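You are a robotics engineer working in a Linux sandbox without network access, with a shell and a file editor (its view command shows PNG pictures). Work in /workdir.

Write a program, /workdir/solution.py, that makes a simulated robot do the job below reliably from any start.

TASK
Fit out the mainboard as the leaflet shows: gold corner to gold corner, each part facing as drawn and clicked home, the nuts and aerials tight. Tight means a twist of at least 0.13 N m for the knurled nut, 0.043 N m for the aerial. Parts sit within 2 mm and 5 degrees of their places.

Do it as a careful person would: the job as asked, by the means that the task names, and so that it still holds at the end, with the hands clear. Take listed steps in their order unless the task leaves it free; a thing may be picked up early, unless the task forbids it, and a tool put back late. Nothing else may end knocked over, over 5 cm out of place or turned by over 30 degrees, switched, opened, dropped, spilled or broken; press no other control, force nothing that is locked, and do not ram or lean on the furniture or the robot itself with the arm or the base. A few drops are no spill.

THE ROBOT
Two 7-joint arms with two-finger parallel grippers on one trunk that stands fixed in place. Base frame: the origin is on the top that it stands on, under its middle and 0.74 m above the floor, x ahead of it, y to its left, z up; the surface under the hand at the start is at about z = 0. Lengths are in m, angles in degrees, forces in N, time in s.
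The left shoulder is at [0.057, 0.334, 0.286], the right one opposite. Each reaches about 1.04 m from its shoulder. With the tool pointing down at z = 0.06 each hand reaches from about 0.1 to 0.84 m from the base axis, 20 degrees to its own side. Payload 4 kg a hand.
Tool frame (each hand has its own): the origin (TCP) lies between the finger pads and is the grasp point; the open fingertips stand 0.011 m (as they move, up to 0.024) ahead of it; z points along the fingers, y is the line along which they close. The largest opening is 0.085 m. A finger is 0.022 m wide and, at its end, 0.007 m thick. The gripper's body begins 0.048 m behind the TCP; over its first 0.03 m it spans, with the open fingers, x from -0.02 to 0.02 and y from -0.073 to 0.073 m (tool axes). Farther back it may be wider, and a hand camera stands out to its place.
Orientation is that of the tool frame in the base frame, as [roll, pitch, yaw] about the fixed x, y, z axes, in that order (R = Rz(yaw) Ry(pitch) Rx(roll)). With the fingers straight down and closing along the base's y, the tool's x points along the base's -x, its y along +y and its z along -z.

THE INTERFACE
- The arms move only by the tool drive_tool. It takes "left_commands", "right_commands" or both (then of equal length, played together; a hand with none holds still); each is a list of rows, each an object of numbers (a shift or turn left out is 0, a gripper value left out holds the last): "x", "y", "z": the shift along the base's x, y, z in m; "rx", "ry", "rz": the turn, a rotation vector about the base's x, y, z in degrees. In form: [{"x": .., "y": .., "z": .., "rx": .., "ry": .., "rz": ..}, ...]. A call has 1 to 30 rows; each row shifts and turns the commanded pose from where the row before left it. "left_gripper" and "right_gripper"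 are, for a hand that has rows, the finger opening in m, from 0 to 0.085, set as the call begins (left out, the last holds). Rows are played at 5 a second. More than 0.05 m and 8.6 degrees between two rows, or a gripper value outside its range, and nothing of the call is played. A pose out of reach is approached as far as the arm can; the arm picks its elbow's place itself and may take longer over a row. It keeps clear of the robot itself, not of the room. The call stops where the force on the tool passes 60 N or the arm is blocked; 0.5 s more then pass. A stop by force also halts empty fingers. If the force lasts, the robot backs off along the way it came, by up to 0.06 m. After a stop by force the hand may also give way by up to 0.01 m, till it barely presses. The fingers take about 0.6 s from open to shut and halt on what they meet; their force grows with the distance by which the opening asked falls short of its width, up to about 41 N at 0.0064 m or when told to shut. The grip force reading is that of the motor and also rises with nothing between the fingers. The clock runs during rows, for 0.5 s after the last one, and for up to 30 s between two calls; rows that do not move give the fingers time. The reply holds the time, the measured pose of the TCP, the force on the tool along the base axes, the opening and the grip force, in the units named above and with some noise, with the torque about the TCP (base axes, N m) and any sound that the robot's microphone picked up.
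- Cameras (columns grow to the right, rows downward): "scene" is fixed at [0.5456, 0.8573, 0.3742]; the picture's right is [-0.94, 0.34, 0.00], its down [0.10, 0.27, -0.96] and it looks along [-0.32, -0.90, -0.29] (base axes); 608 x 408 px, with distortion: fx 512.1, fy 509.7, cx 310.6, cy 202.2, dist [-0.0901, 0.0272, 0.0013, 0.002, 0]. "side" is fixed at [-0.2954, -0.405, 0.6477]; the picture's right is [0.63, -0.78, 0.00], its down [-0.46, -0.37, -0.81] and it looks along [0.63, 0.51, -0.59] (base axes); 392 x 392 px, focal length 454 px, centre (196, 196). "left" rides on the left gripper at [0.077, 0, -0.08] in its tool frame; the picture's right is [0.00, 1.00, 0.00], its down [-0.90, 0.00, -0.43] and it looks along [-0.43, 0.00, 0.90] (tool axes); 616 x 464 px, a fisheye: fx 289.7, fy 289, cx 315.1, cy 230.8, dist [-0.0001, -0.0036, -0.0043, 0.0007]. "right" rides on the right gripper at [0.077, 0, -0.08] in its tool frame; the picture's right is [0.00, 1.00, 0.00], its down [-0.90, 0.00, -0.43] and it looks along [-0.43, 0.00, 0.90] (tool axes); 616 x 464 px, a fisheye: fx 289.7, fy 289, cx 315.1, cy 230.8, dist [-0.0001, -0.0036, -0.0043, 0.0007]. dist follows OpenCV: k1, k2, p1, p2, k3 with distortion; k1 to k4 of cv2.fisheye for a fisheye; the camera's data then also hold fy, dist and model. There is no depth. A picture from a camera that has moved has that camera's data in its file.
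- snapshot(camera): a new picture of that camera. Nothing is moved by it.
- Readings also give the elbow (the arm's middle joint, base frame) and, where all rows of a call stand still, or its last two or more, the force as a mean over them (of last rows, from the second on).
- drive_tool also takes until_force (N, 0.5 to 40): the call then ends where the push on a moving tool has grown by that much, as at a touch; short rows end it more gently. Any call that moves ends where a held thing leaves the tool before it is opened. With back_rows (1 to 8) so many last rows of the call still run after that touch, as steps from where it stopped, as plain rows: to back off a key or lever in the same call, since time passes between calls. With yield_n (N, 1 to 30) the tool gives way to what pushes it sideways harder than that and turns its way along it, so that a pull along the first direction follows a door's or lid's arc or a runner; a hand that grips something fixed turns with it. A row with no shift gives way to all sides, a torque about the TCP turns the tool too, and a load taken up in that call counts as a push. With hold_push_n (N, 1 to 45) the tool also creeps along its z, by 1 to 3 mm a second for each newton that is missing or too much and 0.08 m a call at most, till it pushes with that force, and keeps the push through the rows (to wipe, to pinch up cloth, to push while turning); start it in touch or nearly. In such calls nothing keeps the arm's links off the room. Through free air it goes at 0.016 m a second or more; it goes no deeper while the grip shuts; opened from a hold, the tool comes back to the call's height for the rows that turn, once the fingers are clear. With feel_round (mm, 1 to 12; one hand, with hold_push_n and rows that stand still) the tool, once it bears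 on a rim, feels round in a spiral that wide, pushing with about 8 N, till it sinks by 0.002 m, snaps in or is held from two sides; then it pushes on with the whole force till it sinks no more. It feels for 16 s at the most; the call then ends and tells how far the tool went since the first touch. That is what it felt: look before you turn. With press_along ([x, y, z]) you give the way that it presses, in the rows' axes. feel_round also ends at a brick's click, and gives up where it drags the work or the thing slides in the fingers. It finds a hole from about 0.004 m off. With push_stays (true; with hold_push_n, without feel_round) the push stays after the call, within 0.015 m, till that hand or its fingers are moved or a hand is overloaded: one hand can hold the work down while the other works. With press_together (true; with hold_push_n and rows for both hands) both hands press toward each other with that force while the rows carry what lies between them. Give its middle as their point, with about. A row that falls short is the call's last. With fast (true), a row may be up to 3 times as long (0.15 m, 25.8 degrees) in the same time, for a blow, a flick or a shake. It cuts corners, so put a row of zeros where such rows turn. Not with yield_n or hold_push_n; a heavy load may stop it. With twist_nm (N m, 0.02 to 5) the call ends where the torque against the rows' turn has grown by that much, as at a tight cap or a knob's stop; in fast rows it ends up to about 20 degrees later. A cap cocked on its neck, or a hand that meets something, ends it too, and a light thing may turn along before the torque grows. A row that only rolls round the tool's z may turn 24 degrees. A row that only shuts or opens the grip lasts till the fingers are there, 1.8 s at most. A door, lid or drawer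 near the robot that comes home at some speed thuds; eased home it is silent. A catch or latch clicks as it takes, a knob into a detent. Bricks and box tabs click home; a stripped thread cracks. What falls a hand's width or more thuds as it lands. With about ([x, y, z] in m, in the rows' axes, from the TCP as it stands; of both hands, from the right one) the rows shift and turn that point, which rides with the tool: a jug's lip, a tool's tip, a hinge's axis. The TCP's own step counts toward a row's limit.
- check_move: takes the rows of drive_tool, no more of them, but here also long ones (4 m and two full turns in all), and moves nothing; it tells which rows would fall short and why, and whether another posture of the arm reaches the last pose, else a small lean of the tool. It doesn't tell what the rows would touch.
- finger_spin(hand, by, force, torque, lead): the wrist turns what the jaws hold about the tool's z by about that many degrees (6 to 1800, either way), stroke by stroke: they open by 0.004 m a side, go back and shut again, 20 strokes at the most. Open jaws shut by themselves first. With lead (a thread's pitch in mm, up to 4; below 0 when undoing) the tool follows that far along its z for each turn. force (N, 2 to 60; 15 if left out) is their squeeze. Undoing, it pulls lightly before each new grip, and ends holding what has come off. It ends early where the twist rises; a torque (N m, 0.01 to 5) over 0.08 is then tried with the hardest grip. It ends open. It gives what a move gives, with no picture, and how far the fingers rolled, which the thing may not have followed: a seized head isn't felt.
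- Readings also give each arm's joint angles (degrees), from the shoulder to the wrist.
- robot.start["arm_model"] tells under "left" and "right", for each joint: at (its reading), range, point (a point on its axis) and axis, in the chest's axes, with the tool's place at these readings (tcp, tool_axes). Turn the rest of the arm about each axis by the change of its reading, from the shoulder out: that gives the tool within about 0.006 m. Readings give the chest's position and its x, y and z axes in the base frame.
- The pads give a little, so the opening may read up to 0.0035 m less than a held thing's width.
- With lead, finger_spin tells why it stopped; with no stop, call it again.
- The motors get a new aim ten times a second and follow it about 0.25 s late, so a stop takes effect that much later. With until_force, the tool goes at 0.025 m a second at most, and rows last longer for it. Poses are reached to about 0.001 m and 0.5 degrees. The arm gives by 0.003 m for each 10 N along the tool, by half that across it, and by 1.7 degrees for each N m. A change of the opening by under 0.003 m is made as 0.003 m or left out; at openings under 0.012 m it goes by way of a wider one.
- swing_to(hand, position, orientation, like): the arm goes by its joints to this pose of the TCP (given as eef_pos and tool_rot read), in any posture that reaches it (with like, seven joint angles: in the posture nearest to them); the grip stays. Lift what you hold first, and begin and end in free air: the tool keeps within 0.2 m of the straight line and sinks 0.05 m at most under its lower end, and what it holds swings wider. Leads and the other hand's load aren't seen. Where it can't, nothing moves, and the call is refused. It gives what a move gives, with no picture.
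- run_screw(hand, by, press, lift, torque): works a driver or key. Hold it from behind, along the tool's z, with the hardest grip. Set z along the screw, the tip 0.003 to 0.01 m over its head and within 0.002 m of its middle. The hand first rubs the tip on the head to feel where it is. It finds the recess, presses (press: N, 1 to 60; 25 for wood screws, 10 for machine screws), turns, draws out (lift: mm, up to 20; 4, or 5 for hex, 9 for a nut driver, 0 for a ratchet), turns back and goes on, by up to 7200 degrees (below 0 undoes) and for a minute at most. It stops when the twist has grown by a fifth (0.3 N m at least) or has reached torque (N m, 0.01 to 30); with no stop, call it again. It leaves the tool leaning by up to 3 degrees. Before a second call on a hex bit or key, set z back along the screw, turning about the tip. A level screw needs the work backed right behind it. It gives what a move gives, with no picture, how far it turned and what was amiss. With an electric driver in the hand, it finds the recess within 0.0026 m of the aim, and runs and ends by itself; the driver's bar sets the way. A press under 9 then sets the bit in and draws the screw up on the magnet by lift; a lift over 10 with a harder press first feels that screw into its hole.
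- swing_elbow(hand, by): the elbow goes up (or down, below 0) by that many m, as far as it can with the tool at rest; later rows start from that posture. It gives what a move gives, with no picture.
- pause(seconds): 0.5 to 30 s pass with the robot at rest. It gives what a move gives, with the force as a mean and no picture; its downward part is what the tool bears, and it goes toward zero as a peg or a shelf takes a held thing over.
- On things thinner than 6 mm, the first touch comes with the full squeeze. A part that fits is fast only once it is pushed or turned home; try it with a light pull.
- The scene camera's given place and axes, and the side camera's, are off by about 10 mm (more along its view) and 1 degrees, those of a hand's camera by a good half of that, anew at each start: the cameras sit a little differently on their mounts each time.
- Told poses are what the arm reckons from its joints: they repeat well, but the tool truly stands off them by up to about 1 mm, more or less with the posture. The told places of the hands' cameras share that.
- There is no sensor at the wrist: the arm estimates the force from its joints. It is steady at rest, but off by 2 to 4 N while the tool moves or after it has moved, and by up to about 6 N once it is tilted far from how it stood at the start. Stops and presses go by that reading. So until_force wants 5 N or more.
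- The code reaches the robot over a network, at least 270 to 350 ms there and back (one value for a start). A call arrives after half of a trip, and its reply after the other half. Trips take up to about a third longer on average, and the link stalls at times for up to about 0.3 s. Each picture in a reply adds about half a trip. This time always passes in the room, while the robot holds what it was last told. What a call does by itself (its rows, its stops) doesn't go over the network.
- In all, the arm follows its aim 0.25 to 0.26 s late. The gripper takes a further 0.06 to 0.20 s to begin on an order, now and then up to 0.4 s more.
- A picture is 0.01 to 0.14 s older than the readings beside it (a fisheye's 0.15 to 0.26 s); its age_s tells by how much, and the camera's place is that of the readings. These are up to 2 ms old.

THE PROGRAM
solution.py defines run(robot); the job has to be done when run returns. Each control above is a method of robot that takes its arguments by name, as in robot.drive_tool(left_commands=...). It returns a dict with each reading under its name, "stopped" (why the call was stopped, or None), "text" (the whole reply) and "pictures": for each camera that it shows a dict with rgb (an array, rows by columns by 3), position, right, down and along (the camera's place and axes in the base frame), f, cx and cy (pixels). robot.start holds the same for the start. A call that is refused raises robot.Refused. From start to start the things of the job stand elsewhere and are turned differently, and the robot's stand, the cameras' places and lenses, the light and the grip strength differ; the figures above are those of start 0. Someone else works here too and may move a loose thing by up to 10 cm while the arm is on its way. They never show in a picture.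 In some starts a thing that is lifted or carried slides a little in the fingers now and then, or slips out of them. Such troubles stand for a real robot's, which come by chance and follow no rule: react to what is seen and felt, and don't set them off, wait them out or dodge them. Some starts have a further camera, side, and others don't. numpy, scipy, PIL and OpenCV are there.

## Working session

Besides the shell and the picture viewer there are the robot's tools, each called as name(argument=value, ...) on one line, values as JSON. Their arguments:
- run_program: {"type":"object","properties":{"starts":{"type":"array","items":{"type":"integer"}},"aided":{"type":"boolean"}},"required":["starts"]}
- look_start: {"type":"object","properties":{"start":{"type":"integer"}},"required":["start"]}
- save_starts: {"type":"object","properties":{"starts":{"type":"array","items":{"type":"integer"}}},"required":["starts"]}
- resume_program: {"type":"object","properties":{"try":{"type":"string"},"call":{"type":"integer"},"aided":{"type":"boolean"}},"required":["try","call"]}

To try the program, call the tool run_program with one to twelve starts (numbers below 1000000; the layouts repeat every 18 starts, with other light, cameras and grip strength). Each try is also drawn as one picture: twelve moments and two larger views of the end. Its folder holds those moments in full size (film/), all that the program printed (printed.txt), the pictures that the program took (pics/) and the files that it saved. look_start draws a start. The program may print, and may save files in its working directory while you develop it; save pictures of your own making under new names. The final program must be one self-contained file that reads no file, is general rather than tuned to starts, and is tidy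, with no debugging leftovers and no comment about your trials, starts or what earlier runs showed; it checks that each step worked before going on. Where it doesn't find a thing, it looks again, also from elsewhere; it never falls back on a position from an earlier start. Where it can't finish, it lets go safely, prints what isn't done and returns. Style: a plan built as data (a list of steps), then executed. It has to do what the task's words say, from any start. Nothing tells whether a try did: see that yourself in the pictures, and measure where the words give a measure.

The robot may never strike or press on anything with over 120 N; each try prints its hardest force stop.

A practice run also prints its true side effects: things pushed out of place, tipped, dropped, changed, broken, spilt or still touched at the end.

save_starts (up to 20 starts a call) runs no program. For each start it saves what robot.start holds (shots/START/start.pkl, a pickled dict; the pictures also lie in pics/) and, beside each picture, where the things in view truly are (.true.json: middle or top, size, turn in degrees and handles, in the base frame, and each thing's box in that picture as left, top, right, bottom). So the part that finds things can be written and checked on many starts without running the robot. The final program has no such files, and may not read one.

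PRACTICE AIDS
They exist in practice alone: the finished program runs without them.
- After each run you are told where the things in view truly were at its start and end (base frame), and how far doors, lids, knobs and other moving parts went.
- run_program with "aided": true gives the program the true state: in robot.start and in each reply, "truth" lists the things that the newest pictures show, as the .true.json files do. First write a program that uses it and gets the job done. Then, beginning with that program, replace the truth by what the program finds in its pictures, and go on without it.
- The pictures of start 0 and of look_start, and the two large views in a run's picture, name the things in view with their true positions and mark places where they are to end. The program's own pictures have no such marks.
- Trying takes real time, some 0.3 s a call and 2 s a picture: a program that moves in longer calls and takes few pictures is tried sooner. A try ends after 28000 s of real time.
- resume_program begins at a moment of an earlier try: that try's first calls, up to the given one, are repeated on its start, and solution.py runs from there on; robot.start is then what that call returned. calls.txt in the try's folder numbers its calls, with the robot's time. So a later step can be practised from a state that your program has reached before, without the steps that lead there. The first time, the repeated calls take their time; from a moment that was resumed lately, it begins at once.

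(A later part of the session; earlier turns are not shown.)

```bash
cd /workdir && cat src/50_see.py src/55_find.py
```

```text
# ---------------------------------------------------------------- pictures

NOMINAL_MOUNT = pose_of([0.077, 0.0, -0.0795], Rotation.from_euler("xyz", [-25.5, 0, 90], degrees=True).as_matrix())
TONE_SCALE = np.float32(4096)


def likeness(tints, colours):
    """How well pixels (lightness and chroma) match colours, from 0 to 1."""
    matches = []
    for band in range(2):
        a0, b0, a1, b1, width, dark, light, weight = np.moveaxis(COLOUR_TABLE[colours, band], -1, 0)
        a, b, da, db = tints[..., 1] - a0, tints[..., 2] - b0, a1 - a0, b1 - b0
        along = np.clip((a * da + b * db) / (da * da + db * db), 0, 1)
        shade = np.maximum(np.maximum(dark - tints[..., 0], tints[..., 0] - light), 0) / 0.2
        matches.append(weight * np.exp(-0.5 * (((a - along * da) ** 2 + (b - along * db) ** 2) / width ** 2 + shade ** 2)))
    return np.maximum(*matches)


def without_glare(tints):
    """Give the colours back the depth that the lamp's sheen takes from the wood around them."""
    small = cv2.resize(tints, None, fx=0.25, fy=0.25, interpolation=cv2.INTER_AREA)
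    pallor = small[..., 1:] @ NEUTRAL / (NEUTRAL @ NEUTRAL)
    wooden = np.linalg.norm(small[..., 1:] - pallor[..., None] * NEUTRAL, axis=2) < 0.04
    wooden &= (pallor < 0.62) & (small[..., 0] > -0.3)
    wooden = cv2.erode(wooden.astype(np.float32), np.ones((3, 3)))
    sheen = cv2.GaussianBlur(wooden * pallor, (0, 0), 6) / (cv2.GaussianBlur(wooden, (0, 0), 6) + 0.03)
    sheen = cv2.resize(np.clip(sheen, 0, 0.5), tints.shape[1::-1])
    return np.dstack([tints[..., 0], NEUTRAL + (tints[..., 1:] - NEUTRAL) / (1 - sheen[..., None])])


def log_channels(rgb, blur, floor):
    logs = np.log(cv2.GaussianBlur(rgb.astype(np.float32), (0, 0), blur) + floor)
    return np.dstack([logs.mean(2), logs[..., 0] - logs[..., 1], logs[..., 1] - logs[..., 2]])


class Eye:
    """A hand's camera: its lens, how it sits on the gripper, and how it shows the table's wood."""

    def __init__(self, picture):
        self.focal = np.float32([picture["f"], picture["fy"]])
        self.centre = np.float32([picture["cx"], picture["cy"]])
        self.bend = [float(k) for k in picture["dist"]]
        self.mount = NOMINAL_MOUNT
        self.casts = []

    def stretch(self, angle):
        square = angle * angle
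        return 1 + square * (self.bend[0] + square * (self.bend[1] + square * (self.bend[2] + square * self.bend[3])))

    def pixels(self, points):
        radius = np.hypot(points[..., 0], points[..., 1]) + 1e-9
        angle = np.minimum(np.arctan2(radius, points[..., 2]), 1.5)
        return points[..., :2] * (angle * self.stretch(angle) / radius)[..., None] * self.focal + self.centre

    def rays(self, pixels):
        flat = (pixels - self.centre) / self.focal
        radius = angle = np.linalg.norm(flat, axis=-1) + 1e-9
        for _ in range(4):
            angle = radius / self.stretch(angle)
        return np.concatenate([flat * (np.sin(angle) / radius)[..., None], np.cos(angle)[..., None]], -1)

    def wood_in(self, channels):
        """The wood's lightness in this picture and its chroma in this camera."""
        samples = channels[20:380:4, 70:550:4].reshape(-1, 3)
        samples = samples[samples[:, 0] > np.percentile(samples[:, 0], 30)]
        chroma = np.array([0.17, 0.31])
        for width in (0.08, 0.06, 0.04, 0.03, 0.03, 0.03):
            weights = np.exp(-0.5 * ((samples[:, 1:] - chroma) ** 2).sum(1) / width ** 2) + 1e-9
            chroma = weights @ samples[:, 1:] / weights.sum()
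        self.casts.append([*chroma, weights.mean()])
        casts = np.array(self.casts)
        return np.r_[weights @ samples[:, 0] / weights.sum(), np.average(casts[:, :2], 0, casts[:, 2] ** 2)]


class View:
    """One picture, with the pose and opening of the hand that took it."""

    def __init__(self, eye, picture, tcp, opening):
        axes = Rotation.from_matrix(np.array([picture["right"], picture["down"], picture["along"]]).T).as_matrix()
        self.eye = eye
        self.tool = pose_of(tcp, axes @ NOMINAL_MOUNT[:3, :3].T)
        self.fingers = gripper(self.tool, opening, with_camera=False)
        self.tones = np.int16(TONE_SCALE * log_channels(picture["rgb"], 0.7, 22))
        channels = log_channels(picture["rgb"], 0.8, 5)
        self.tints = np.float16(without_glare(channels - eye.wood_in(channels).astype(np.float32)))
        rows, columns = self.tints.shape[:2]
        grid = np.dstack(np.meshgrid(np.arange(columns), np.arange(rows)))
        self.lit = np.linalg.norm(grid - eye.centre, axis=2) < 1.02 * eye.focal[0]
        self.lit[:5] = self.lit[-5:] = self.lit[:, :5] = self.lit[:, -5:] = False
        coarse = grid[4::8, 4::8]
        hidden = self.fingers.shape.hides(eye.mount[:3, 3], apply(eye.mount, eye.rays(coarse.reshape(-1, 2))))
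        hidden = cv2.dilate(hidden.reshape(coarse.shape[:2]).astype(np.uint8), np.ones((3, 3), np.uint8))
        self.clear = self.lit & (cv2.resize(hidden, (columns, rows), interpolation=cv2.INTER_NEAREST) == 0)

    def maps(self, colours):
        """For each of the colours how well each pixel matches it (up to 255), somewhat blurred."""
        tints = np.moveaxis(np.moveaxis(self.tints, 2, 0).astype(np.float32, "C"), 0, 2)
        return np.uint8([255 * cv2.GaussianBlur(likeness(tints, colour), (0, 0), 0.8) for colour in colours])

    @property
    def camera(self):
        return self.tool @ self.eye.mount

    def pixels(self, points):
        return self.eye.pixels(apply(inv(self.camera), points))

    def index(self, pixels):
        rows, columns = self.lit.shape
        return (np.clip(pixels[..., 1] + 0.5, 0, rows - 1).astype(int),
                np.clip(pixels[..., 0] + 0.5, 0, columns - 1).astype(int))

    def shows(self, points, bodies):
        """Which points are in the picture with neither the fingers nor one of the bodies before them."""
        eye = self.camera[:3, 3]
        seen = self.lit[self.index(self.pixels(points))]
        sight = unit(eye - points)
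        ends = points + 0.6 * MM * sight
        for body in (self.fingers, *bodies):
            near = seen & (np.linalg.norm(np.cross(sight, middle_of(body) - eye), axis=1) < body.shape.radius)
            if near.any():
                back = inv(body.pose)
                seen[near] = ~body.shape.hides(apply(back, eye), apply(back, ends[near]))
        return seen

    def covered_by(self, bodies):
        """The pixels that the bodies take up."""
        mask = np.zeros(self.lit.shape, np.uint8)
        for shape, pose in bodies:
            for block in shape.blocks:
                between = (block[:, None] + block[None]).reshape(-1, 3) / 2 if len(block) <= 8 else block
                cv2.fillConvexPoly(mask, cv2.convexHull(np.int32(np.rint(self.pixels(apply(pose, between))))), 1)
        return mask > 0


# ---------------------------------------------------------------- fitting a shape to pictures

Fit = namedtuple("Fit", "pose score outline colour spread")


def edge_candidates(view, body, others, reach):
    """For each edge sample in sight: where it is, how it moves in the picture, and the picture's edges nearby."""
    edges, turned = body.shape.edges, body.pose[:3, :3].T
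    points = apply(body.pose, edges.points)
    sight = unit(view.camera[:3, 3] - points)
    first, second = edges.first @ turned, edges.second @ turned
    facing = np.c_[(first * sight).sum(1), (second * sight).sum(1)]
    contour = facing.min(1) <= 0
    rows = np.flatnonzero((facing.max(1) > 0) & (contour | ((first * second).sum(1) < 0.5)))
    rows = rows[view.shows(points[rows], [body, *others])]
    if not len(rows):
        return None
    points, contour = points[rows], contour[rows]
    pixels = view.pixels(points)
    motion = np.stack([view.pixels(points + step) - pixels for step in np.eye(3) * 1e-5], 2) / 1e-5
    along = np.einsum("nij,nj->ni", motion, edges.tangents[rows] @ turned)
    weights = np.linalg.norm(along, axis=1) / np.linalg.norm(motion, axis=(1, 2)) * np.where(contour, 1.4, 0.6)
    along = unit(along)
    across = along[:, ::-1] * [1, -1]
    across *= np.sign(np.einsum("ni,nij,nj->n", across, motion, (first + second)[rows]) + 1e-9)[:, None]
    steps = np.arange(-reach - 2, reach + 2.1, 0.5)
    line = (pixels[:, None] + across[:, None] * steps[:, None]).astype(np.float32)
    profiles = [cv2.remap(view.tones, line + np.float32(k * along[:, None]), None, cv2.INTER_LINEAR) / TONE_SCALE
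                for k in (-1.5, 0, 1.5)]
    slope = np.linalg.norm(gaussian_filter1d(sum(profiles) / 3, 1.2, axis=1, order=1) * 2, axis=2)
    askew = np.linalg.norm(profiles[2] - profiles[0], axis=2)[:, 4:-4] / 3
    before, here, after = slope[:, 3:-5], slope[:, 4:-4], slope[:, 5:-3]
    offsets = steps[4:-4] + np.clip(0.25 * (before - after) / np.minimum(before + after - 2 * here, -1e-9), -0.3, 0.3)
    match = likeness(view.tints[view.index(line)], edges.colours[rows][:, None])
    backing = 0.3 + 0.7 * match[:, :-8] * np.where(contour[:, None], 1 - 0.4 * match[:, 8:], 1)
    strength = ((here >= before) & (here > after)) * here ** 2 / (here ** 2 + 0.035 ** 2 + 4 * askew ** 2) * backing
    return points, np.einsum("ni,nij->nj", across, motion), offsets, strength, weights


def gather_edges(views, body, others, reach):
    found = [edge_candidates(view, body, others, reach) for view in views]
    found = [group for group in found if group]
    return [np.concatenate(column) for column in zip(*found)] if found else None


def colour_agreement(views, body, others):
    """How much of the skin in sight shows its colour; small marks count for more than their area."""
    skin, hits, areas = body.shape.skin, np.zeros(len(COLOURS)), np.zeros(len(COLOURS))
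    points, normals = apply(body.pose, skin.points), skin.normals @ body.pose[:3, :3].T
    for view in views:
        facing = (normals * unit(view.camera[:3, 3] - points)).sum(1)
        rows = np.flatnonzero(facing > 0.15)
        rows = rows[::1 + len(rows) // 900]
        rows = rows[view.shows(points[rows], [body, *others])]
        match = likeness(view.tints[view.index(view.pixels(points[rows]))], skin.colours[rows])
        hits += np.bincount(skin.colours[rows], facing[rows] * match, len(COLOURS))
        areas += np.bincount(skin.colours[rows], facing[rows], len(COLOURS))
    if not areas.any():
        return 0.0
    return np.exp(np.average(np.log(0.1 + 0.9 * hits / (areas + 1e-9)), weights=np.sqrt(areas)))


def refine(body, views, slack, others=(), reaches=(5, 3), frame=None):
    """Move a body till its edges lie on the pictures' edges.

    slack is how far it may well be off: three shifts (mm) and three turns (degrees) in the axes of frame,
    by default the base's axes at the body's middle."""
    frame = shift(*middle_of(body)) if frame is None else frame
    prior = np.diag(1 / np.r_[np.multiply(slack[:3], MM), np.radians(slack[3:])] ** 2)
    twist, pose = np.zeros(6), body.pose
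    for reach in reaches:
        found = gather_edges(views, Body(body.shape, pose), others, reach)
        if found is None:
            return Fit(body.pose, 0.0, 0.0, 0.0, np.array(slack, float))
        points, gradients, offsets, strength, weights = found
        gradients = gradients @ frame[:3, :3]
        jacobian = np.c_[gradients, np.cross(apply(inv(frame), points) - twist[:3], gradients)]
        step = np.zeros(6)
        for width in np.geomspace(0.7 * reach, 0.7, 7):
            misses = offsets - (jacobian @ step)[:, None]
            votes = strength * np.exp(-0.5 * (misses / width) ** 2)
            votes *= (weights / (votes.sum(1) + 0.25))[:, None]
            information = (jacobian.T * votes.sum(1)) @ jacobian / 2 + prior
            step += np.linalg.solve(information, jacobian.T @ (votes * misses).sum(1) / 2 - prior @ (twist + step))
        twist += step
        pose = frame @ twist_pose(twist) @ inv(frame) @ body.pose
    support = (strength * np.exp(-0.5 * (offsets - (jacobian @ step)[:, None]) ** 2 / 0.9 ** 2)).max(1)
    outline = weights @ support / (weights.sum() + 2)
    colour = colour_agreement(views, Body(body.shape, pose), others)
    spread = np.sqrt(np.diag(np.linalg.inv(information))) / np.repeat([MM, np.radians(1)], 3)
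    return Fit(pose, np.sqrt(outline * colour), outline, colour, spread)


# ---------------------------------------------------------------- searching for a shape

CHANCE = np.random.default_rng(0)
SETTLED = (0, 0, 0.6, 1, 1, 0)
Sighting = namedtuple("Sighting", "rank fit rest")


class Scan:
    """A view made ready for a search: known bodies are left out, and the floors count as bare table."""

    def __init__(self, view, shapes, known=(), floors=()):
        self.eye, self.camera, self.pixels, self.index = view.eye, view.camera, view.pixels, view.index
        self.clear = view.clear & ~view.covered_by(known)
        colours = sorted({WOOD, *(solid.colour for shape in shapes for solid in shape.solids)})
        self.maps, self.layer = view.maps(colours), np.searchsorted(colours, range(len(COLOURS)))
        self.maps[self.layer[WOOD], view.covered_by(floors)] = 255

    def match(self, colours, rows, columns):
        return self.maps[self.layer[colours], rows, columns] / np.float32(255)


def view_weights(views, points, count):
    """For each point, weights for the few views that show it largest."""
    weights = np.array([view.clear[view.index(view.pixels(points))]
                        / np.linalg.norm(points - view.camera[:3, 3], axis=1) ** 2 for view in views])
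    return np.where(weights >= np.sort(weights, 0)[-min(count, len(views))], weights, 0)


def best_views(views, point, count):
    return [view for view, weight in zip(views, view_weights(views, point[None], count)[:, 0]) if weight > 0]


def glance_at(scan, shape, poses, samples):
    local = (inv(scan.camera) @ poses).astype(np.float32)
    rotations, offsets = local[:, None, :3, :3], local[:, None, None, :3, 3]
    nearest = (np.float32(-(offsets @ rotations)[:, 0, 0] - shape.middle) @ np.float32(DIRECTIONS.T)).argmax(1)
    points, colours = (table[nearest, :, :samples] for table in shape.sketches)
    rows, columns = scan.index(scan.eye.pixels(points @ rotations.transpose(0, 1, 3, 2) + offsets))
    seen, matches = scan.clear[rows, columns], scan.match(colours, rows, columns)
    matches[:, 1] = (1 - matches[:, 1]) * (0.3 + 0.7 * scan.match(WOOD, rows[:, 1], columns[:, 1]))
    return ((seen * matches).sum(2) / (0.85 * seen.sum(2) + 0.15 * samples)).prod(1)


def glance(shape, poses, scans, count=4, samples=64):
    """A quick score for many poses at once: the skin shows its colours, and at the outline the wood begins."""
    weights = view_weights(scans, poses[:, :3, :3] @ shape.middle + poses[:, :3, 3], count)
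    scores = np.zeros(len(poses))
    for scan, weight in zip(scans, weights):
        if weight.any():
            scores[weight > 0] += weight[weight > 0] * glance_at(scan, shape, poses[weight > 0], samples)
    return scores / (weights.sum(0) + 1)


def proposals(shape, rest, scans, centre, radius):
    """Likely poses for a shape that stands in a rest within a radius of a place."""
    step, middle = 1.3 * shape.halo, apply(rest, shape.middle)
    lever = np.linalg.norm(apply(rest, shape.corners)[:, :2] - middle[:2], axis=1).max()
    spots = np.mgrid[-radius:radius:step, -radius:radius:step].reshape(2, -1).T
    spots = spots[np.linalg.norm(spots, axis=1) < radius] + centre[:2]
    spots = np.c_[spots, np.full(len(spots), middle[2])]
    weights, colours = view_weights(scans, spots, 4), np.setdiff1d(shape.skin.colours, SHINY)[:, None]
    matches = (weight * scan.match(colours, *scan.index(scan.pixels(spots))).max(0) for scan, weight in zip(scans, weights))
    spots = spots[sum(matches) > 0.35 * (weights.sum(0) + 1)]
    found = [np.zeros((0, 4, 4))]
    for yaw in np.linspace(0, 360, int(4.5 * lever / step), endpoint=False) if len(spots) else ():
        poses = np.tile(turn("z", yaw) @ shift(*-middle) @ rest, (len(spots), 1, 1))
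        poses[:, :3, 3] += spots
        found.append(poses[np.argsort(-glance(shape, poses, scans, 2, 16))[:60]])
    return np.concatenate(found)


def distinct(shape, poses, scans, count):
    """The best poses with their quick scores, each well away from the better ones."""
    middles, scores, chosen = poses[:, :3, :3] @ shape.middle + poses[:, :3, 3], glance(shape, poses, scans), []
    while len(chosen) < count and scores.max(initial=0) > 0:
        best = scores.argmax()
        chosen.append((scores[best], poses[best]))
        scores[np.linalg.norm(middles - middles[best], axis=1) < min(0.025, shape.radius)] = 0
    return chosen


def polish(body, scans, slack):
    """Climb to the best quick score by ever smaller random steps; slack as for refine."""
    shape, pose = body
    for scale in (1.0, 0.7, 0.45, 0.3, 0.2):
        steps = CHANCE.normal(size=(120, 6)) * np.r_[np.multiply(slack[:3], MM), np.radians(slack[3:])] * scale
        steps[0] = 0
        moves, middle = np.tile(np.eye(4), (len(steps), 1, 1)), apply(pose, shape.middle)
        moves[:, :3, :3], moves[:, :3, 3] = Rotation.from_rotvec(steps[:, 3:]).as_matrix(), middle + steps[:, :3]
        poses = moves @ shift(*-middle) @ pose
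        pose = poses[glance(shape, poses, scans).argmax()]
    return pose


def look_alikes(body):
    """The poses in which a body's bounding box fills the same room, the same side up."""
    shape, pose = body
    up = np.abs(pose[2, :3]).argmax()
    first, second = np.delete(shape.size, up)
    return [pose @ shift(*shape.middle) @ turn("xyz"[up], angle) @ shift(*-shape.middle)
            for angle in range(0, 360, 90 if abs(first - second) < 0.3 * max(first, second) else 180)]


def search(rests, views, centre, radius, others=(), floors=()):
    """Sightings of a thing near a place, best first; it may lie on the floors, and the others may hide it."""
    scans, sightings = [Scan(view, [rest.shape for rest in rests], others, floors) for view in views], []
    guesses = [(score, pose, rest) for rest in rests
               for score, pose in distinct(rest.shape, proposals(rest.shape, rest.pose, scans, centre, radius), scans, 8)]
    for _, pose, rest in sorted(guesses, key=lambda guess: -guess[0])[:16]:
        shape, (rise, tilt) = rest.shape, rest.play
        slack = np.array([shape.halo / MM, shape.halo / MM, rise, tilt, tilt, np.degrees(shape.halo / shape.radius)])
        chosen = best_views(views, apply(pose, shape.middle), 4)
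        starts = [polish(Body(shape, alike), scans, slack) for alike in look_alikes(Body(shape, pose))]
        fit = max((refine(Body(shape, start), chosen, slack + SETTLED, [*others, *floors]) for start in starts),
                  key=lambda fit: fit.score)
        sightings.append(Sighting(np.sqrt(fit.score * glance(shape, fit.pose[None], scans)[0]), fit, rest))
    return sorted(sightings, key=lambda sighting: -sighting.rank)


def calibrate(eye, views, board):
    """Find how a camera sits on its hand from views of the board; gives the board's fit in them."""
    marks = BOARD.edges.points[::40]
    for slack, reaches in (((12, 12, 12, 2, 2, 2), (9, 6, 4, 3)), ((2, 2, 2, 0.5, 0.5, 0.5), (3, 2))):
        sightings = []
        for view in views:
            seen = view.clear[view.index(view.pixels(apply(board, marks)))]
            if seen.mean() > 0.7:
                start = polish(Body(BOARD, board), [Scan(view, [BOARD])], (8, 8, 5, 0, 0, 2)) if slack[0] > 5 else board
                fit = refine(Body(BOARD, start), [view], slack, reaches=reaches)
                sightings.append((fit.score, view, marks[seen], view.pixels(apply(fit.pose, marks[seen]))))
        sightings = [sighting for sighting in sightings if sighting[0] > 0.75 * max(each[0] for each in sightings)]
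        if len(sightings) < 3:
            raise Trouble("too few good views of the board")
        flat = shift(*board[:2, 3]) @ turn("z", yaw_of(board))

        def misses(x):
            mount, pose = NOMINAL_MOUNT @ twist_pose(x[:6]), flat @ twist_pose(x[6:])
            errors = [(eye.pixels(apply(inv(view.tool @ mount) @ pose, points)) - pixels).ravel()
                      for _, view, points, pixels in sightings]
            return np.concatenate([*errors, x[:6] / 0.005, x[8:11] / [0.0002, 0.0005, 0.0005]])

        solution = least_squares(misses, np.zeros(12), loss="soft_l1", x_scale=0.01).x
        eye.mount, board = NOMINAL_MOUNT @ twist_pose(solution[:6]), flat @ twist_pose(solution[6:])
    return refine(Body(BOARD, board), [sighting[1] for sighting in sightings], (1, 1, 1, 0.3, 0.3, 0.3), reaches=(2,))
```

```bash
cd /workdir && cat src/60_rig.py src/70_bench.py
```

```text
# ---------------------------------------------------------------- moving the arms

SAFE_HEIGHT, SWING_HEIGHT = 0.21, 0.33
STILL = {"x": 0.0}
MISHAPS = ("left the tool", "was blocked", "passed its limit")
PARKED = {"left": shift(0.30, 0.56, 0.36) @ turn("z", 220) @ DOWN, "right": shift(0.30, -0.56, 0.36) @ turn("z", 140) @ DOWN}


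def line(start, end, winding=0, step=0.045, angle=8.0):
    """Poses that lead from start to end; winding adds whole turns (degrees) about the upright."""
    quaternion = Rotation.from_matrix(end[:3, :3] @ start[:3, :3].T).as_quat()
    spin = (np.degrees(2 * np.arctan2(quaternion[2], quaternion[3])) + 180) % 360 - 180 + winding
    lean = pose_twist(inv(start) @ turn("z", -spin) @ end) * [0, 0, 0, 1, 1, 1]
    way = end[:3, 3] - start[:3, 3]
    count = int(np.ceil(max(np.linalg.norm(way) / step, (abs(spin) + np.degrees(np.linalg.norm(lean))) / angle, 0.01)))
    return [pose_of(start[:3, 3] + part * way, (turn("z", part * spin) @ start @ twist_pose(part * lean))[:3, :3])
            for part in np.arange(1, count + 1) / count]


def rows_through(poses):
    steps = [np.r_[b[:3, 3] - a[:3, 3], np.degrees(pose_twist(b @ inv(a))[3:])] for a, b in zip(poses, poses[1:])]
    return [dict(zip(("x", "y", "z", "rx", "ry", "rz"), step.tolist())) for step in steps]


def at_least(pose, height):
    return raised(pose, max(0.0, height - pose[2, 3]))


def over_the_top(start, end, winding, **pace):
    up, over = at_least(start, SAFE_HEIGHT), at_least(end, SAFE_HEIGHT)
    return line(start, up, **pace) + line(up, over, winding, **pace) + line(over, end, **pace)


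class Rig:
    """The robot: its latest readings, its moves and the cameras on its hands."""

    def __init__(self, robot):
        self.robot = robot
        self.reading = robot.start
        self.chains = {hand: Chain(robot.start, hand) for hand in HANDS}
        self.eyes = {hand: Eye(robot.start["pictures"][hand]) for hand in HANDS}
        self.busy = None

    def pose(self, hand):
        return tool_pose(self.reading, hand)

    def width(self, hand):
        return self.reading[hand + "_gripper_width"]

    def joints(self, hand):
        return np.radians(self.reading[hand + "_joint angles"])

    def call(self, control, **arguments):
        try:
            self.reading = getattr(self.robot, control)(**arguments)
        except self.robot.Refused as refusal:
            raise Trouble(f"{control} was refused: {refusal}") from refusal
        if any(words in (self.reading["stopped"] or "") for words in MISHAPS):
            raise Trouble(self.reading["stopped"].partition(";")[0])
        return self.reading

    def drive(self, hand, rows, **options):
        for first in range(0, len(rows), 30):
            if self.call("drive_tool", **{hand + "_commands": rows[first:first + 30]}, **options)["stopped"]:
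                break
        return self.reading

    def grip(self, hand, opening):
        return self.drive(hand, [STILL], **{hand + "_gripper": float(np.clip(opening, 0, 0.085))})

    def move(self, hand, target, step=0.03, **options):
        start = self.pose(hand)
        return self.drive(hand, rows_through([start, *line(start, target, step=step)]) + [STILL], **options)

    def settle(self, hand, target):
        """Take out what the joints' friction leaves of a move."""
        for _ in range(4):
            self.expect(hand, target, 50, 15)
            distance, angle = apart(self.pose(hand), target)
            if distance < 0.4 * MM and angle < 0.4:
                break
            self.move(hand, target)

    def expect(self, hand, target, mm=5, degrees=3):
        distance, angle = apart(self.pose(hand), target)
        if distance > mm * MM or angle > degrees:
            raise Trouble(f"the {hand} hand is {distance / MM:.0f} mm and {angle:.0f} degrees from where it should be")

    def route(self, hand, start, joints, end):
        """Which way round to turn on the way to a pose, and the posture that this ends in."""
        chain, options = self.chains[hand], []
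        for winding in (0, 360, -360):
            poses = over_the_top(start, end, winding, step=0.2, angle=35)
            if len(poses) < 18:
                posture = chain.follow(joints, poses)
                options.append((min(chain.strain(posture[None])[0], 50) + 0.02 * len(poses), winding, posture))
        return min(options, key=lambda option: option[0])[1:]

    def can_visit(self, hand, stations):
        """Whether the arm can go to these poses one after the other without meeting the robot or a stop."""
        poses, joints = [self.pose(hand)], self.joints(hand)
        for station in stations:
            winding, joints = self.route(hand, poses[-1], joints, station)
            poses += over_the_top(poses[-1], station, winding, step=0.6, angle=80)
        return self.can_follow(hand, poses[1:])

    def can_follow(self, hand, poses):
        poses = [self.pose(hand), *poses[::-1][::1 + len(poses) // 30][::-1]]
        try:
            return "fall short" not in self.robot.check_move(**{hand + "_commands": rows_through(poses)})["text"]
        except self.robot.Refused:
            return False

    def swing_over(self, hand, target):
        """Take the hand over a pose by the arm's joints, into the posture that suits that pose best."""
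        posture = self.chains[hand].postures(target)[0][0]
        height = SWING_HEIGHT if np.abs(posture - self.joints(hand))[:6].max() > 0.7 else SAFE_HEIGHT
        if self.pose(hand)[2, 3] < height - 0.01:
            self.move(hand, at_least(self.pose(hand), height), step=0.045)
        over = at_least(target, height)
        self.call("swing_to", hand=hand, position=over[:3, 3].tolist(), like=np.degrees(posture).tolist(),
                  orientation=Rotation.from_matrix(over[:3, :3]).as_euler("xyz", degrees=True).tolist())

    def get_ready(self, hand, stations):
        """Swing over the first of the poses, and tell whether the arm can visit them all from there."""
        try:
            self.swing_over(hand, stations[0])
        except Trouble:
            return False
        return self.can_visit(hand, stations)

    def follow(self, hand, poses):
        self.drive(hand, rows_through([self.pose(hand), *poses]))
        self.expect(hand, poses[-1])

    def travel(self, hand, target):
        """Up, across and down to a pose in free air."""
        winding, _ = self.route(hand, self.pose(hand), self.joints(hand), target)
        self.follow(hand, over_the_top(self.pose(hand), target, winding))

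    def park(self, hand):
        if apart(self.pose(hand), PARKED[hand])[0] > 0.01:
            self.swing_over(hand, PARKED[hand])

    def clear_way(self, hand):
        """Take the other arm out of this one's way."""
        self.park(OTHER[hand])
        self.busy = hand

    def look(self, hand):
        self.call("pause", seconds=0.5)
        picture = self.robot.snapshot(camera=hand)["pictures"][hand]
        return View(self.eyes[hand], picture, self.pose(hand)[:3, 3], self.width(hand))


# ---------------------------------------------------------------- what is known of the work place

TRUNK = Body(Shape([rod((0, 0), 55, (0, 75), "black"), box((-115, 80), span(0, 60), (75, 100), "black"),
                    rod((-15, 0), 32, (100, 260), "black")], 8), np.eye(4))
TABLE_MIDDLE, TABLE_RADIUS = np.array([0.3, 0.05]), 0.55
OUTLOOKS = ((0.43, 0.36, 180), (0.26, 0.25, 155), (0.45, 0.08, 120), (0.24, 0.50, 190))
CELL, CORNER, CELLS = 0.008, np.array([-0.2, -0.8]), (130, 200)
SPOTS = np.indices(CELLS).reshape(2, -1).T * CELL + CORNER
ROOM, HEADROOM, LOOSE_HEIGHT = 8 * MM, 20 * MM, 20 * MM
WORTH_A_LOOK, PLAUSIBLE, CONVINCING = 0.27, 0.36, 0.48
STILL_THERE = 0.33


@dataclass(eq=False)
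class Part:
    """One part of the job: lying about (pose), fitted (seat, in the board's frame), in a hand, or lost near a point."""
    kind: Kind
    pose: np.ndarray = None
    seat: np.ndarray = None
    holder: Body = None
    lost_near: np.ndarray = None

    @property
    def body(self):
        return Body(self.kind.shape, self.pose)

    def lose(self, point):
        self.pose, self.seat, self.lost_near = None, None, point


def cell_of(points):
    cells = np.clip(np.rint((points[..., :2] - CORNER) / CELL).astype(int), 0, np.subtract(CELLS, 1))
    return cells[..., 0], cells[..., 1]


def skimming(relief, poses, cloud):
    """The poses, each at the height at which a cloud of points in its frame just passes over a relief."""
    points = cloud @ poses[:, :3, :3].transpose(0, 2, 1) + poses[:, None, :3, 3]
    poses = poses.copy()
    poses[:, 2, 3] += (relief[cell_of(points)] - points[..., 2]).max(1) + HEADROOM
    return poses


def footprint(bodies):
    """The cells of the table that the bodies stand over, with a margin."""
    cells = np.zeros(CELLS, np.uint8)
    for shape, pose in bodies:
        cells[cell_of(apply(pose, shape.cloud))] = 1
    return cv2.dilate(cells, np.ones((5, 5), np.uint8)) > 0


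def clearance(hand, body):
    """How near a body comes to a gripper, if nearer than ROOM; below zero where they overlap."""
    points = apply(inv(hand.pose) @ body.pose, body.shape.cloud)
    near = (np.abs(points - hand.shape.middle) < hand.shape.size / 2 + ROOM).all(1)
    return hand.shape.depths(points[near]).min(initial=ROOM) if near.any() else ROOM


def tightness(gap):
    return np.inf if gap < -2 * MM else 1.5 * (1 - min(gap, ROOM) / ROOM) ** 2 + 3 * max(0.0, 1 - gap / MM)


class Bench:
    """The board, the parts and whatever else stands on the table, as the hands' cameras have shown them."""

    def __init__(self, rig, parts):
        self.rig, self.parts = rig, parts
        self.board = None
        self.overview, self.recent = [], []
        self.heights = np.zeros(CELLS)

    def bodies(self, but=None):
        """The board, then the robot's trunk, the holders and the parts."""
        parts = [part for part in self.parts if part is not but]
        return [Body(BOARD, self.board), TRUNK, *(part.holder for part in parts if part.holder),
                *(Body(part.kind.shape, self.board @ part.seat) for part in parts if part.seat is not None),
                *(part.body for part in parts if part.pose is not None)]

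    def around(self, part):
        """All bodies but the part's own."""
        return self.bodies(but=part) + [part.holder] * bool(part.holder)

    def chart(self):
        """Map how high unknown things may reach: up to where some picture shows the bare wood behind."""
        levels = np.array([0.003, 0.012, 0.025, 0.04, 0.06, 0.09, 0.13, 0.18, 0.27])
        free = np.zeros((len(levels), len(SPOTS)), bool)
        for view in self.overview:
            bare = cv2.erode((view.clear & (view.maps([WOOD])[0] > 90)).astype(np.uint8), np.ones((3, 3), np.uint8)) > 0
            free |= [bare[view.index(view.pixels(np.c_[SPOTS, np.full(len(SPOTS), level)]))] for level in levels]
        free[-1] = True
        self.heights = np.where(footprint(self.bodies()), 0, (levels - levels[0])[free.argmax(0)].reshape(CELLS))

    def crowding(self, hand, bodies):
        """A cost for a gripper's nearness to the table, to the bodies and to what the map leaves in doubt."""
        points = apply(hand.pose, hand.shape.cloud[::7])
        cost = 12 * np.clip((self.heights[cell_of(points)] - points[:, 2]) / 0.01 + 0.3, 0, 1).mean()
        cost += tightness(2 * apply(hand.pose, hand.shape.corners)[:, 2].min())
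        for body in bodies:
            if np.linalg.norm((middle_of(body) - hand.pose[:3, 3])[:2]) < body.shape.radius + 0.16 and cost < np.inf:
                cost += tightness(clearance(hand, body))
        return cost

    def relief(self, part):
        """How high all but a part reaches over each cell of the table; small loose things may lie anywhere."""
        heights = np.maximum(self.heights, LOOSE_HEIGHT)
        for shape, pose in self.around(part):
            points = apply(pose, shape.cloud)
            np.maximum.at(heights, cell_of(points), points[:, 2])
        return cv2.dilate(heights, np.ones((3, 3), np.uint8))

    def free_spots(self, radius):
        """Places with this much bare table around them, and how much room there is."""
        taken = footprint(self.bodies()) | (self.heights > 0.01)
        room = cv2.distanceTransform((~taken).astype(np.uint8), cv2.DIST_L2, 5).ravel() * CELL
        coarse = (np.indices(CELLS).reshape(2, -1) % 4 == 0).all(0)
        return SPOTS[coarse & (room > radius)], room[coarse & (room > radius)]

    # ---- taking views

    def look_from(self, hand, poses):
        views = []
        for pose in poses:
            if self.rig.get_ready(hand, [pose]):
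                if self.rig.width(hand) < 0.08:
                    self.rig.grip(hand, 0.085)
                self.rig.travel(hand, pose)
                views.append(self.rig.look(hand))
        return views

    def look_round(self, hand, height):
        """Views of this hand's half of the table."""
        side = self.rig.chains[hand].side
        self.rig.clear_way(hand)
        return self.look_from(hand, [shift(x, side * y, height) @ turn("z", side * yaw) @ DOWN for x, y, yaw in OUTLOOKS])

    def circle_board(self, hand):
        """Views of the board from all sides, with the hand at different slants."""
        chain, middle, poses = self.rig.chains[hand], apply(self.board, BOARD.middle), []
        heading = np.degrees(np.arctan2(*(chain.points[1] - middle)[1::-1]))
        for yaw, pitch, roll in ((-80, 0, 0), (-25, -20, 0), (25, 0, 20), (80, 0, 0)):
            slant = turn("z", heading + yaw) @ DOWN @ turn("y", pitch) @ turn("x", roll * chain.side)
            poses.append(shift(*middle - apply(slant @ NOMINAL_MOUNT, 0.27 * unit([0, -0.2, 1]))) @ slant)
        return self.look_from(hand, poses)

    def look_at(self, point, count, rise=0.095):
        """Views of a point from different sides, with the hand that high over it or, where it must be, higher."""
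        poses = np.array([shift(*point[:2], point[2] + rise + more) @ turn("z", yaw) @ DOWN @ shift(x=aside)
                          for yaw in range(0, 360, 30) for more in (0, 0.04, 0.09) for aside in (0.015, 0.06)])
        bodies = self.bodies()
        costs = np.array([4 * self.crowding(gripper(raised(pose, -0.015), 0.085), bodies) for pose in poses])
        costs += 15 * np.linalg.norm(poses[:, :3, 3] - point, axis=1)
        costs, views = np.array([costs + self.rig.chains[hand].postures(poses)[1] for hand in HANDS]), []
        for _ in range(count + 8):
            idle = [[0.4 * (hand != self.rig.busy)] for hand in HANDS]
            side, best = np.unravel_index((costs + idle).argmin(), costs.shape)
            if len(views) == count or costs[side, best] == np.inf:
                break
            costs[side, best] = np.inf
            self.rig.clear_way(HANDS[side])
            for view in self.look_from(HANDS[side], [poses[best]]):
                views.append(view)
                costs += 3 * np.clip(0.3 + poses[:, :3, 0] @ view.tool[:3, 0], 0, None)
        if not views:
            raise Trouble("no hand can look there")
        return views

    # ---- the board

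    def find_board(self, views, centre, radius):
        sightings = search([lying(BOARD, UPRIGHT, play=(5, 1))], views, centre, radius)
        if not sightings:
            raise Trouble("the board is not in sight")
        self.board = sightings[0].fit.pose

    def survey(self, height):
        """Look the table over with both hands, find the board and calibrate the cameras on it."""
        overview = []
        for hand in HANDS:
            views = self.look_round(hand, height)
            self.find_board(views, TABLE_MIDDLE, 0.45)
            views += self.circle_board(hand)
            fit = calibrate(self.rig.eyes[hand], views, self.board)
            if fit.score < 0.4:
                raise Trouble("the board is not in sight")
            self.board = fit.pose
            overview += views
        self.overview, self.recent = overview, []
        self.chart()

    def follow_board(self, views, held=()):
        """Correct the board's pose by new views; False if it is no longer there."""
        fit = refine(Body(BOARD, self.board), views, (2, 2, 1, 0.15, 0.15, 0.6), [*self.bodies()[1:], *held], (6, 4, 2))
        trace("board", f"v{views[0].number} s{fit.score:.2f}", pose_twist(inv(self.board) @ fit.pose) * np.repeat([1000, 57.3], 3))
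        if fit.score > STILL_THERE:
            self.board = fit.pose
        return fit.score > STILL_THERE

    def check_board(self):
        views = self.look_at(apply(self.board, BOARD.middle), 2, 0.2)
        if not self.follow_board(views):
            self.find_board(views, self.board[:3, 3], 0.15)
            self.follow_board(views)

    # ---- the parts

    def pick_out(self, part, rests, views, centre, radius, on_board=False):
        """Search views for a part, look at the likeliest sightings from close by, and take the best if it is good."""
        board, *others = self.bodies(but=part)
        scene = ([Body(FITTINGS, self.board), *others], [board]) if on_board else ([board, *others], [])
        guesses, looks = search(rests, views, centre, radius, *scene), []
        points = [apply(guess.fit.pose, part.kind.shape.middle) for guess in guesses]
        odds = [guess.rank - 0.5 * max(0.0, np.linalg.norm(point - self.board[:3, 3]) - 0.33) for guess, point in zip(guesses, points)]
        for k in np.argsort(odds)[::-1]:
            best = max((sighting.rank for sighting, _ in looks), default=0)
            if best > CONVINCING or len(looks) == 4 or guesses[k].rank < max(WORTH_A_LOOK, 0.8 * best):
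                break
            if all(np.linalg.norm(apply(sighting.fit.pose, part.kind.shape.middle) - points[k]) > 0.02 for sighting, _ in looks):
                close = self.look_at(points[k], 2)
                sightings = search(rests, close, points[k], 0.025, *scene)
                trace("find", part.kind, guesses[k], sightings, close)
                looks += [(sighting, close) for sighting in sightings[:1]]
        looks = [look for look in looks if look[0].rank > PLAUSIBLE]
        if looks:
            self.adopt(part, *max(looks, key=lambda look: look[0].rank))
        return bool(looks)

    def adopt(self, part, sighting, views):
        shape, pose = part.kind.shape, sighting.fit.pose
        if sighting.rest.holder:
            part.holder = Body(sighting.rest.holder, part.kind.levelled(pose))
        settled, tilted = (refine(Body(shape, pose), views, slack, self.around(part), reaches=(4, 3, 2))
                           for slack in ((1, 1, 0.5, 0.5, 0.5, 1), (2, 2, 3, 6, 6, 3)))
        is_tilted = tilted.score > 1.03 * settled.score and apart(tilted.pose, settled.pose)[1] > 6
        part.pose, part.lost_near = part.kind.levelled((tilted if is_tilted else settled).pose), None
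        self.heights[footprint([part.body, *[part.holder] * bool(part.holder)])] = 0
        self.recent = views + self.recent[:6]

    def find(self, part):
        """Find a part in the overview, first next to the kind that it is stored beside."""
        kind = part.kind
        beside = [other.holder for other in self.parts if other.kind.name == kind.beside and other.holder]
        places = [(middle_of(holder), 0.16) for holder in beside[:1]] + [(TABLE_MIDDLE, TABLE_RADIUS)]
        return any(self.pick_out(part, kind.rests, self.overview + self.recent, *place) for place in places)

    def find_again(self, part, seat):
        """Find a lost part, however it lies now: in new views of where it was lost, then of the whole table."""
        kind, point = part.kind, part.lost_near
        anyhow = kind.tumbled(0, (2, 3)) + [rest for floor in (0.008, 0.019, 0.032) for rest in kind.tumbled(floor, (6, 14))]
        if point is not None:
            views = self.look_at(np.r_[point[:2], 0.02], 3, 0.19)
            for stand in [self.board @ seat] + ([part.holder.pose] if part.holder else []):
                upright = lying(kind.shape, UPRIGHT, stand[2, 3] + 3 * MM, (5, 9))
                if np.linalg.norm((stand[:3, 3] - point)[:2]) < 0.1 and self.pick_out(part, [upright], views, stand[:3, 3], 0.03, True):
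                    return True
            if self.pick_out(part, anyhow, views, point, 0.2, True):
                return True
        self.overview = [view for hand in HANDS for view in self.look_round(hand, CHANCE.uniform(0.21, 0.3))]
        self.recent = []
        return self.find(part) or self.pick_out(part, kind.tumbled(0, (2, 3)), self.overview, TABLE_MIDDLE, TABLE_RADIUS)

    def follow_part(self, part, view):
        """Correct a lying part's pose by one more view; False if it is no longer there."""
        fit = refine(part.body, [view], (2, 2, 0.6, 0.4, 0.4, 2), self.around(part), reaches=(6, 4, 2))
        trace("fit", "hover", part.kind, fit, view)
        if fit.score > STILL_THERE:
            part.pose = part.kind.levelled(fit.pose)
        return fit.score > STILL_THERE

    def shows_seated(self, part, views):
        """Whether the views show a part on its seat."""
        body = Body(part.kind.shape, self.board @ part.seat)
        fit = refine(body, views, (0.7, 0.7, 3, 2, 2, 1), self.around(part), (5, 3))
        trace("fit", f"home {pose_twist(inv(body.pose) @ fit.pose) * np.repeat([1000, 57.3], 3)}", part.kind, fit, views[0])
        distance, angle = apart(body.pose, fit.pose)
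        return fit.score > STILL_THERE and distance < 2.5 * MM and angle < 5
```

```bash
cd /workdir && cat src/80_plan.py
```

```text
# ---------------------------------------------------------------- choosing hands and grips

Pick = namedtuple("Pick", "cost part way aim then")
Meeting = namedtuple("Meeting", "cost way spin")
PACE = {"step": 0.015, "angle": 7.0}
HANDOVER_COST, DETOUR_COST = 5.0, 12.0
TO_TAKE, TO_LET_GO = (16 * MM, 10 * MM, 6 * MM), (10 * MM, 6 * MM)


class Way(namedtuple("Way", "cost hand place grip opening")):
    """A hand with a grip on a part at a place, and how wide it can open there."""

    @property
    def pose(self):
        return self.place @ self.grip.pose


def by_cost(options):
    return sorted((option for option in options if option.cost < np.inf), key=lambda option: option.cost)


def site_grips(part):
    """Grips from above on a part as it lies, as deep as what it lies on allows; each with the part's pose."""
    floor = apply(part.pose, part.kind.shape.corners)[:, 2].min()
    for site, place in itertools.product(part.kind.sites, part.kind.alike(part.pose)):
        closing, down = np.eye(3)[site.axis], -place[2, :3]
        if abs(closing @ down) > 0.4:
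            continue
        height = (apply(place, site.point * MM)[2] - floor) / MM
        down = unit(down - closing * (closing @ down))
        for lean, sign in itertools.product(np.radians([0, -15, 15, -30, 30, -45, 45, -60, 60]), (1, -1)):
            approach = np.cos(lean) * down + np.sin(lean) * np.cross(closing, down)
            depth = min(9.0, (height - 2.2 - 11 * abs(np.sin(lean))) / np.cos(lean))
            if depth > -3.5 and approach[2] > -0.6:
                cost = 3 * abs(lean) + max(0.0, -depth / 3)
                yield place, grip_at(site.point + depth * approach, sign * closing, approach, site.width, cost)


def meeting_turns(giver, taker, side):
    """Turns of a part that point two tool axes (in its frame) each away from its own arm, and neither upward."""
    across = -side * unit(giver - taker)
    other = unit(np.cross(across, np.eye(3)[np.abs(across).argmin()]))
    frame = pose_of(np.zeros(3), np.array([np.cross(across, other), across, other]))
    turns = np.array([turn("z", yaw) @ turn("y", roll) @ frame for yaw in (0, -25, 25) for roll in range(0, 360, 20)])
    return turns[np.maximum(turns[:, 2, :3] @ giver, turns[:, 2, :3] @ taker) < 0.1]


def low_path(relief, cloud, start, end, winding, bend):
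    """Poses at a gentle pace from start to end, bowed sideways by bend, with the cloud just clear of the relief."""
    poses = np.array([start, *line(start, end, winding, PACE["step"] / np.hypot(1, 3 * bend), PACE["angle"])])
    order = np.arange(len(poses))
    poses[:, :3, 3] += np.outer(np.sin(np.pi * order / order[-1]), bend * np.cross(end[:3, 3] - start[:3, 3], [0, 0, 1]))
    slopes = PACE["step"] * np.maximum(np.abs(order - order[:, None]) - 1, 0)
    poses[:, 2, 3] = (skimming(relief, poses, cloud)[:, 2, 3] - slopes).max(1)
    return [*line(start, poses[0], **PACE), *poses[1:], *line(poses[-1], end, **PACE)]


class Planner:
    """Rates the ways to take, pass and fit a part by the arms' ease and the room that the grippers have."""

    def __init__(self, bench):
        self.bench, self.chains = bench, bench.rig.chains
        self.failed = []

    def shun(self, way):
        """Make a way that has failed less welcome from now on."""
        self.failed.append(way.pose)

    def failures_at(self, pose):
        return sum(distance < 6 * MM and angle < 10 for distance, angle in (apart(pose, other) for other in self.failed))

    def ways(self, hand, options, bodies, spares):
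        """The options (a part's pose and a grip) that a hand can carry out from above, best first."""
        options = [(place, grip) for place, grip in options if (place @ grip.pose)[2, 2] < -0.45]
        if not options:
            return []
        ways, strains = [], self.chains[hand].postures([place @ grip.pose for place, grip in options])[1]
        for (place, grip), strain in zip(options, strains):
            strain += self.failures_at(place @ grip.pose)
            for opening in {min(grip.width + spare, 0.085) for spare in spares if strain < np.inf}:
                crowding = self.bench.crowding(gripper(place @ grip.pose, opening), bodies)
                ways.append(Way(grip.cost + strain + crowding + 50 * (spares[0] + grip.width - opening), hand, place, grip, opening))
        best = {}
        for way in by_cost(ways):
            best.setdefault((way.grip, way.place.tobytes()), way)
        return list(best.values())

    def seatings(self, hand, part, seat, grips):
        places = part.kind.alike(self.bench.board @ seat)
        return self.ways(hand, itertools.product(places, grips), self.bench.around(part), TO_LET_GO)

    def fitting_grips(self, hand, part, seat):
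        """The grips with which a hand can fit a part, each with its best seating."""
        return {way.grip: way for way in reversed(self.seatings(hand, part, seat, part.kind.grips))}

    def open_spots(self, radius, near):
        """A few places apart from each other with bare table around them, where both hands get at a thing."""
        spots, room = self.bench.free_spots(radius)
        if not len(spots):
            raise Trouble("there is no room on the table")
        overhead = [shift(*spot, 0.04) @ turn("z", 180) @ DOWN for spot in spots]
        costs = sum(np.minimum(chain.postures(overhead)[1], 6) for chain in self.chains.values())
        costs += 3 * np.linalg.norm(spots - near[:2], axis=1) - 40 * np.minimum(room, 0.09)
        chosen = []
        for spot in spots[np.argsort(costs)]:
            if len(chosen) < 3 and all(np.linalg.norm(spot - other) > 0.08 for other in chosen):
                chosen.append(spot)
        return chosen

    def set_downs(self, hand, part, grip, near):
        """The ways to put a held part back in its holder or else on the bare table."""
        shape, bodies = part.kind.shape, self.bench.around(part)
        ways = self.ways(hand, [(place, grip) for place in part.kind.alike(part.holder.pose)], bodies, TO_LET_GO) if part.holder else []
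        if ways:
            return ways
        rest = min((pose for rest in part.kind.tumbled(0, (0, 0)) for pose in part.kind.alike(rest.pose)),
                   key=lambda pose: (pose @ grip.pose)[2, 2] + 10 * apply(pose, shape.middle)[2])
        rest = shift(*-apply(rest, shape.middle)[:2]) @ rest
        places = [shift(*spot) @ turn("z", yaw) @ rest for spot in self.open_spots(shape.radius + 0.02, near) for yaw in range(0, 360, 45)]
        return self.ways(hand, [(place, grip) for place in places], bodies, TO_LET_GO)

    def meetings(self, hand, part, grip, fitting, spots):
        """The ways in which the other hand can take a part from this one, low over a spot, with one of the fitting grips."""
        options = []
        for (taking, seating), spin in itertools.product(fitting.items(), part.kind.turns):
            giver = gripper(turn("z", -spin) @ grip.pose, grip.width + TO_LET_GO[0])
            if giver.pose[:3, 2] @ taking.pose[:3, 2] < 0.4:
                taker = gripper(taking.pose, min(taking.width + 12 * MM, 0.085))
                lenses = np.linalg.norm(((giver.pose - taker.pose) @ NOMINAL_MOUNT)[:3, 3])
                options.append(Meeting(seating.cost + tightness(clearance(taker, giver)) - 2 * lenses, taking, spin))
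        meetings, relief = [], self.bench.relief(part)
        for cost, taking, spin in by_cost(options)[:4]:
            tools = {hand: turn("z", -spin) @ grip.pose, OTHER[hand]: taking.pose}
            turns = meeting_turns(*(tool[:3, 2] for tool in tools.values()), self.chains[hand].side)
            if not len(turns):
                continue
            opening = min(taking.width + 12 * MM, 0.085)
            hands = [gripper(tool @ shift(z=-back), opening) for tool in tools.values() for back in (0, 0.12)]
            cloud = np.concatenate([part.kind.shape.sparse, *(apply(pose, shape.sparse) for shape, pose in hands)])
            places = skimming(relief, np.concatenate([shift(*spot) @ turns for spot in spots]), cloud)
            strains = sum(self.chains[arm].postures(places @ tool)[1] + 3 * np.clip((places @ tool)[:, 2, 2] + 0.4, 0, None)
                          for arm, tool in tools.items())
            meetings += [Meeting(cost + strain + 15 * place[2, 3], Way(cost, OTHER[hand], place, taking, opening), spin)
                         for place, strain in zip(places, strains)]
        return by_cost(meetings)

    def low_paths(self, part, grip, start, end, winding):
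        """Paths on which a hand carries a part with little room to fall, the lowest first."""
        relief = self.bench.relief(part)
        cloud = np.r_[gripper(np.eye(4), grip.width).shape.sparse, apply(inv(grip.pose), part.kind.shape.sparse)]
        paths = [low_path(relief, cloud, start, end, winding, bend) for bend in (0, 0.15, -0.15, 0.3, -0.3, 0.5, -0.5)]
        return sorted(paths, key=lambda path: sum(pose[2, 3] ** 2 for pose in path))

    def picks(self, part, seat):
        """The ways to pick a part up: to fit it with that grip, to pass it on, or first to move it to a better place."""
        fitting = {hand: self.fitting_grips(hand, part, seat) for hand in HANDS}
        bodies, places = self.bench.bodies(), part.kind.alike(part.pose)
        takes = by_cost(way for hand in HANDS for way in self.ways(hand, itertools.product(places, part.kind.grips), bodies, TO_TAKE))
        picks = by_cost(Pick(way.cost + fitting[way.hand][way.grip].cost, part, way, "fit", fitting[way.hand][way.grip])
                        for way in takes if way.grip in fitting[way.hand])
        if picks and picks[0].cost < 2 * HANDOVER_COST:
            return picks
        aside = by_cost(way for hand in HANDS for way in self.ways(hand, site_grips(part), bodies, TO_TAKE))
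        spots = self.open_spots(0.03, part.pose[:3, 3])[:2]
        for way in aside[:10]:
            for meeting in self.meetings(way.hand, part, way.grip, fitting[OTHER[way.hand]], spots)[:1]:
                picks.append(Pick(way.cost + meeting.cost + HANDOVER_COST, part, way, "pass", None))
        if not part.holder and min((pick.cost for pick in picks), default=np.inf) > DETOUR_COST:
            for way in by_cost(takes + aside)[:3]:
                for down in self.set_downs(way.hand, part, way.grip, part.pose[:3, 3])[:1]:
                    picks.append(Pick(way.cost + down.cost + DETOUR_COST, part, way, "move", down))
        return by_cost(picks)
```

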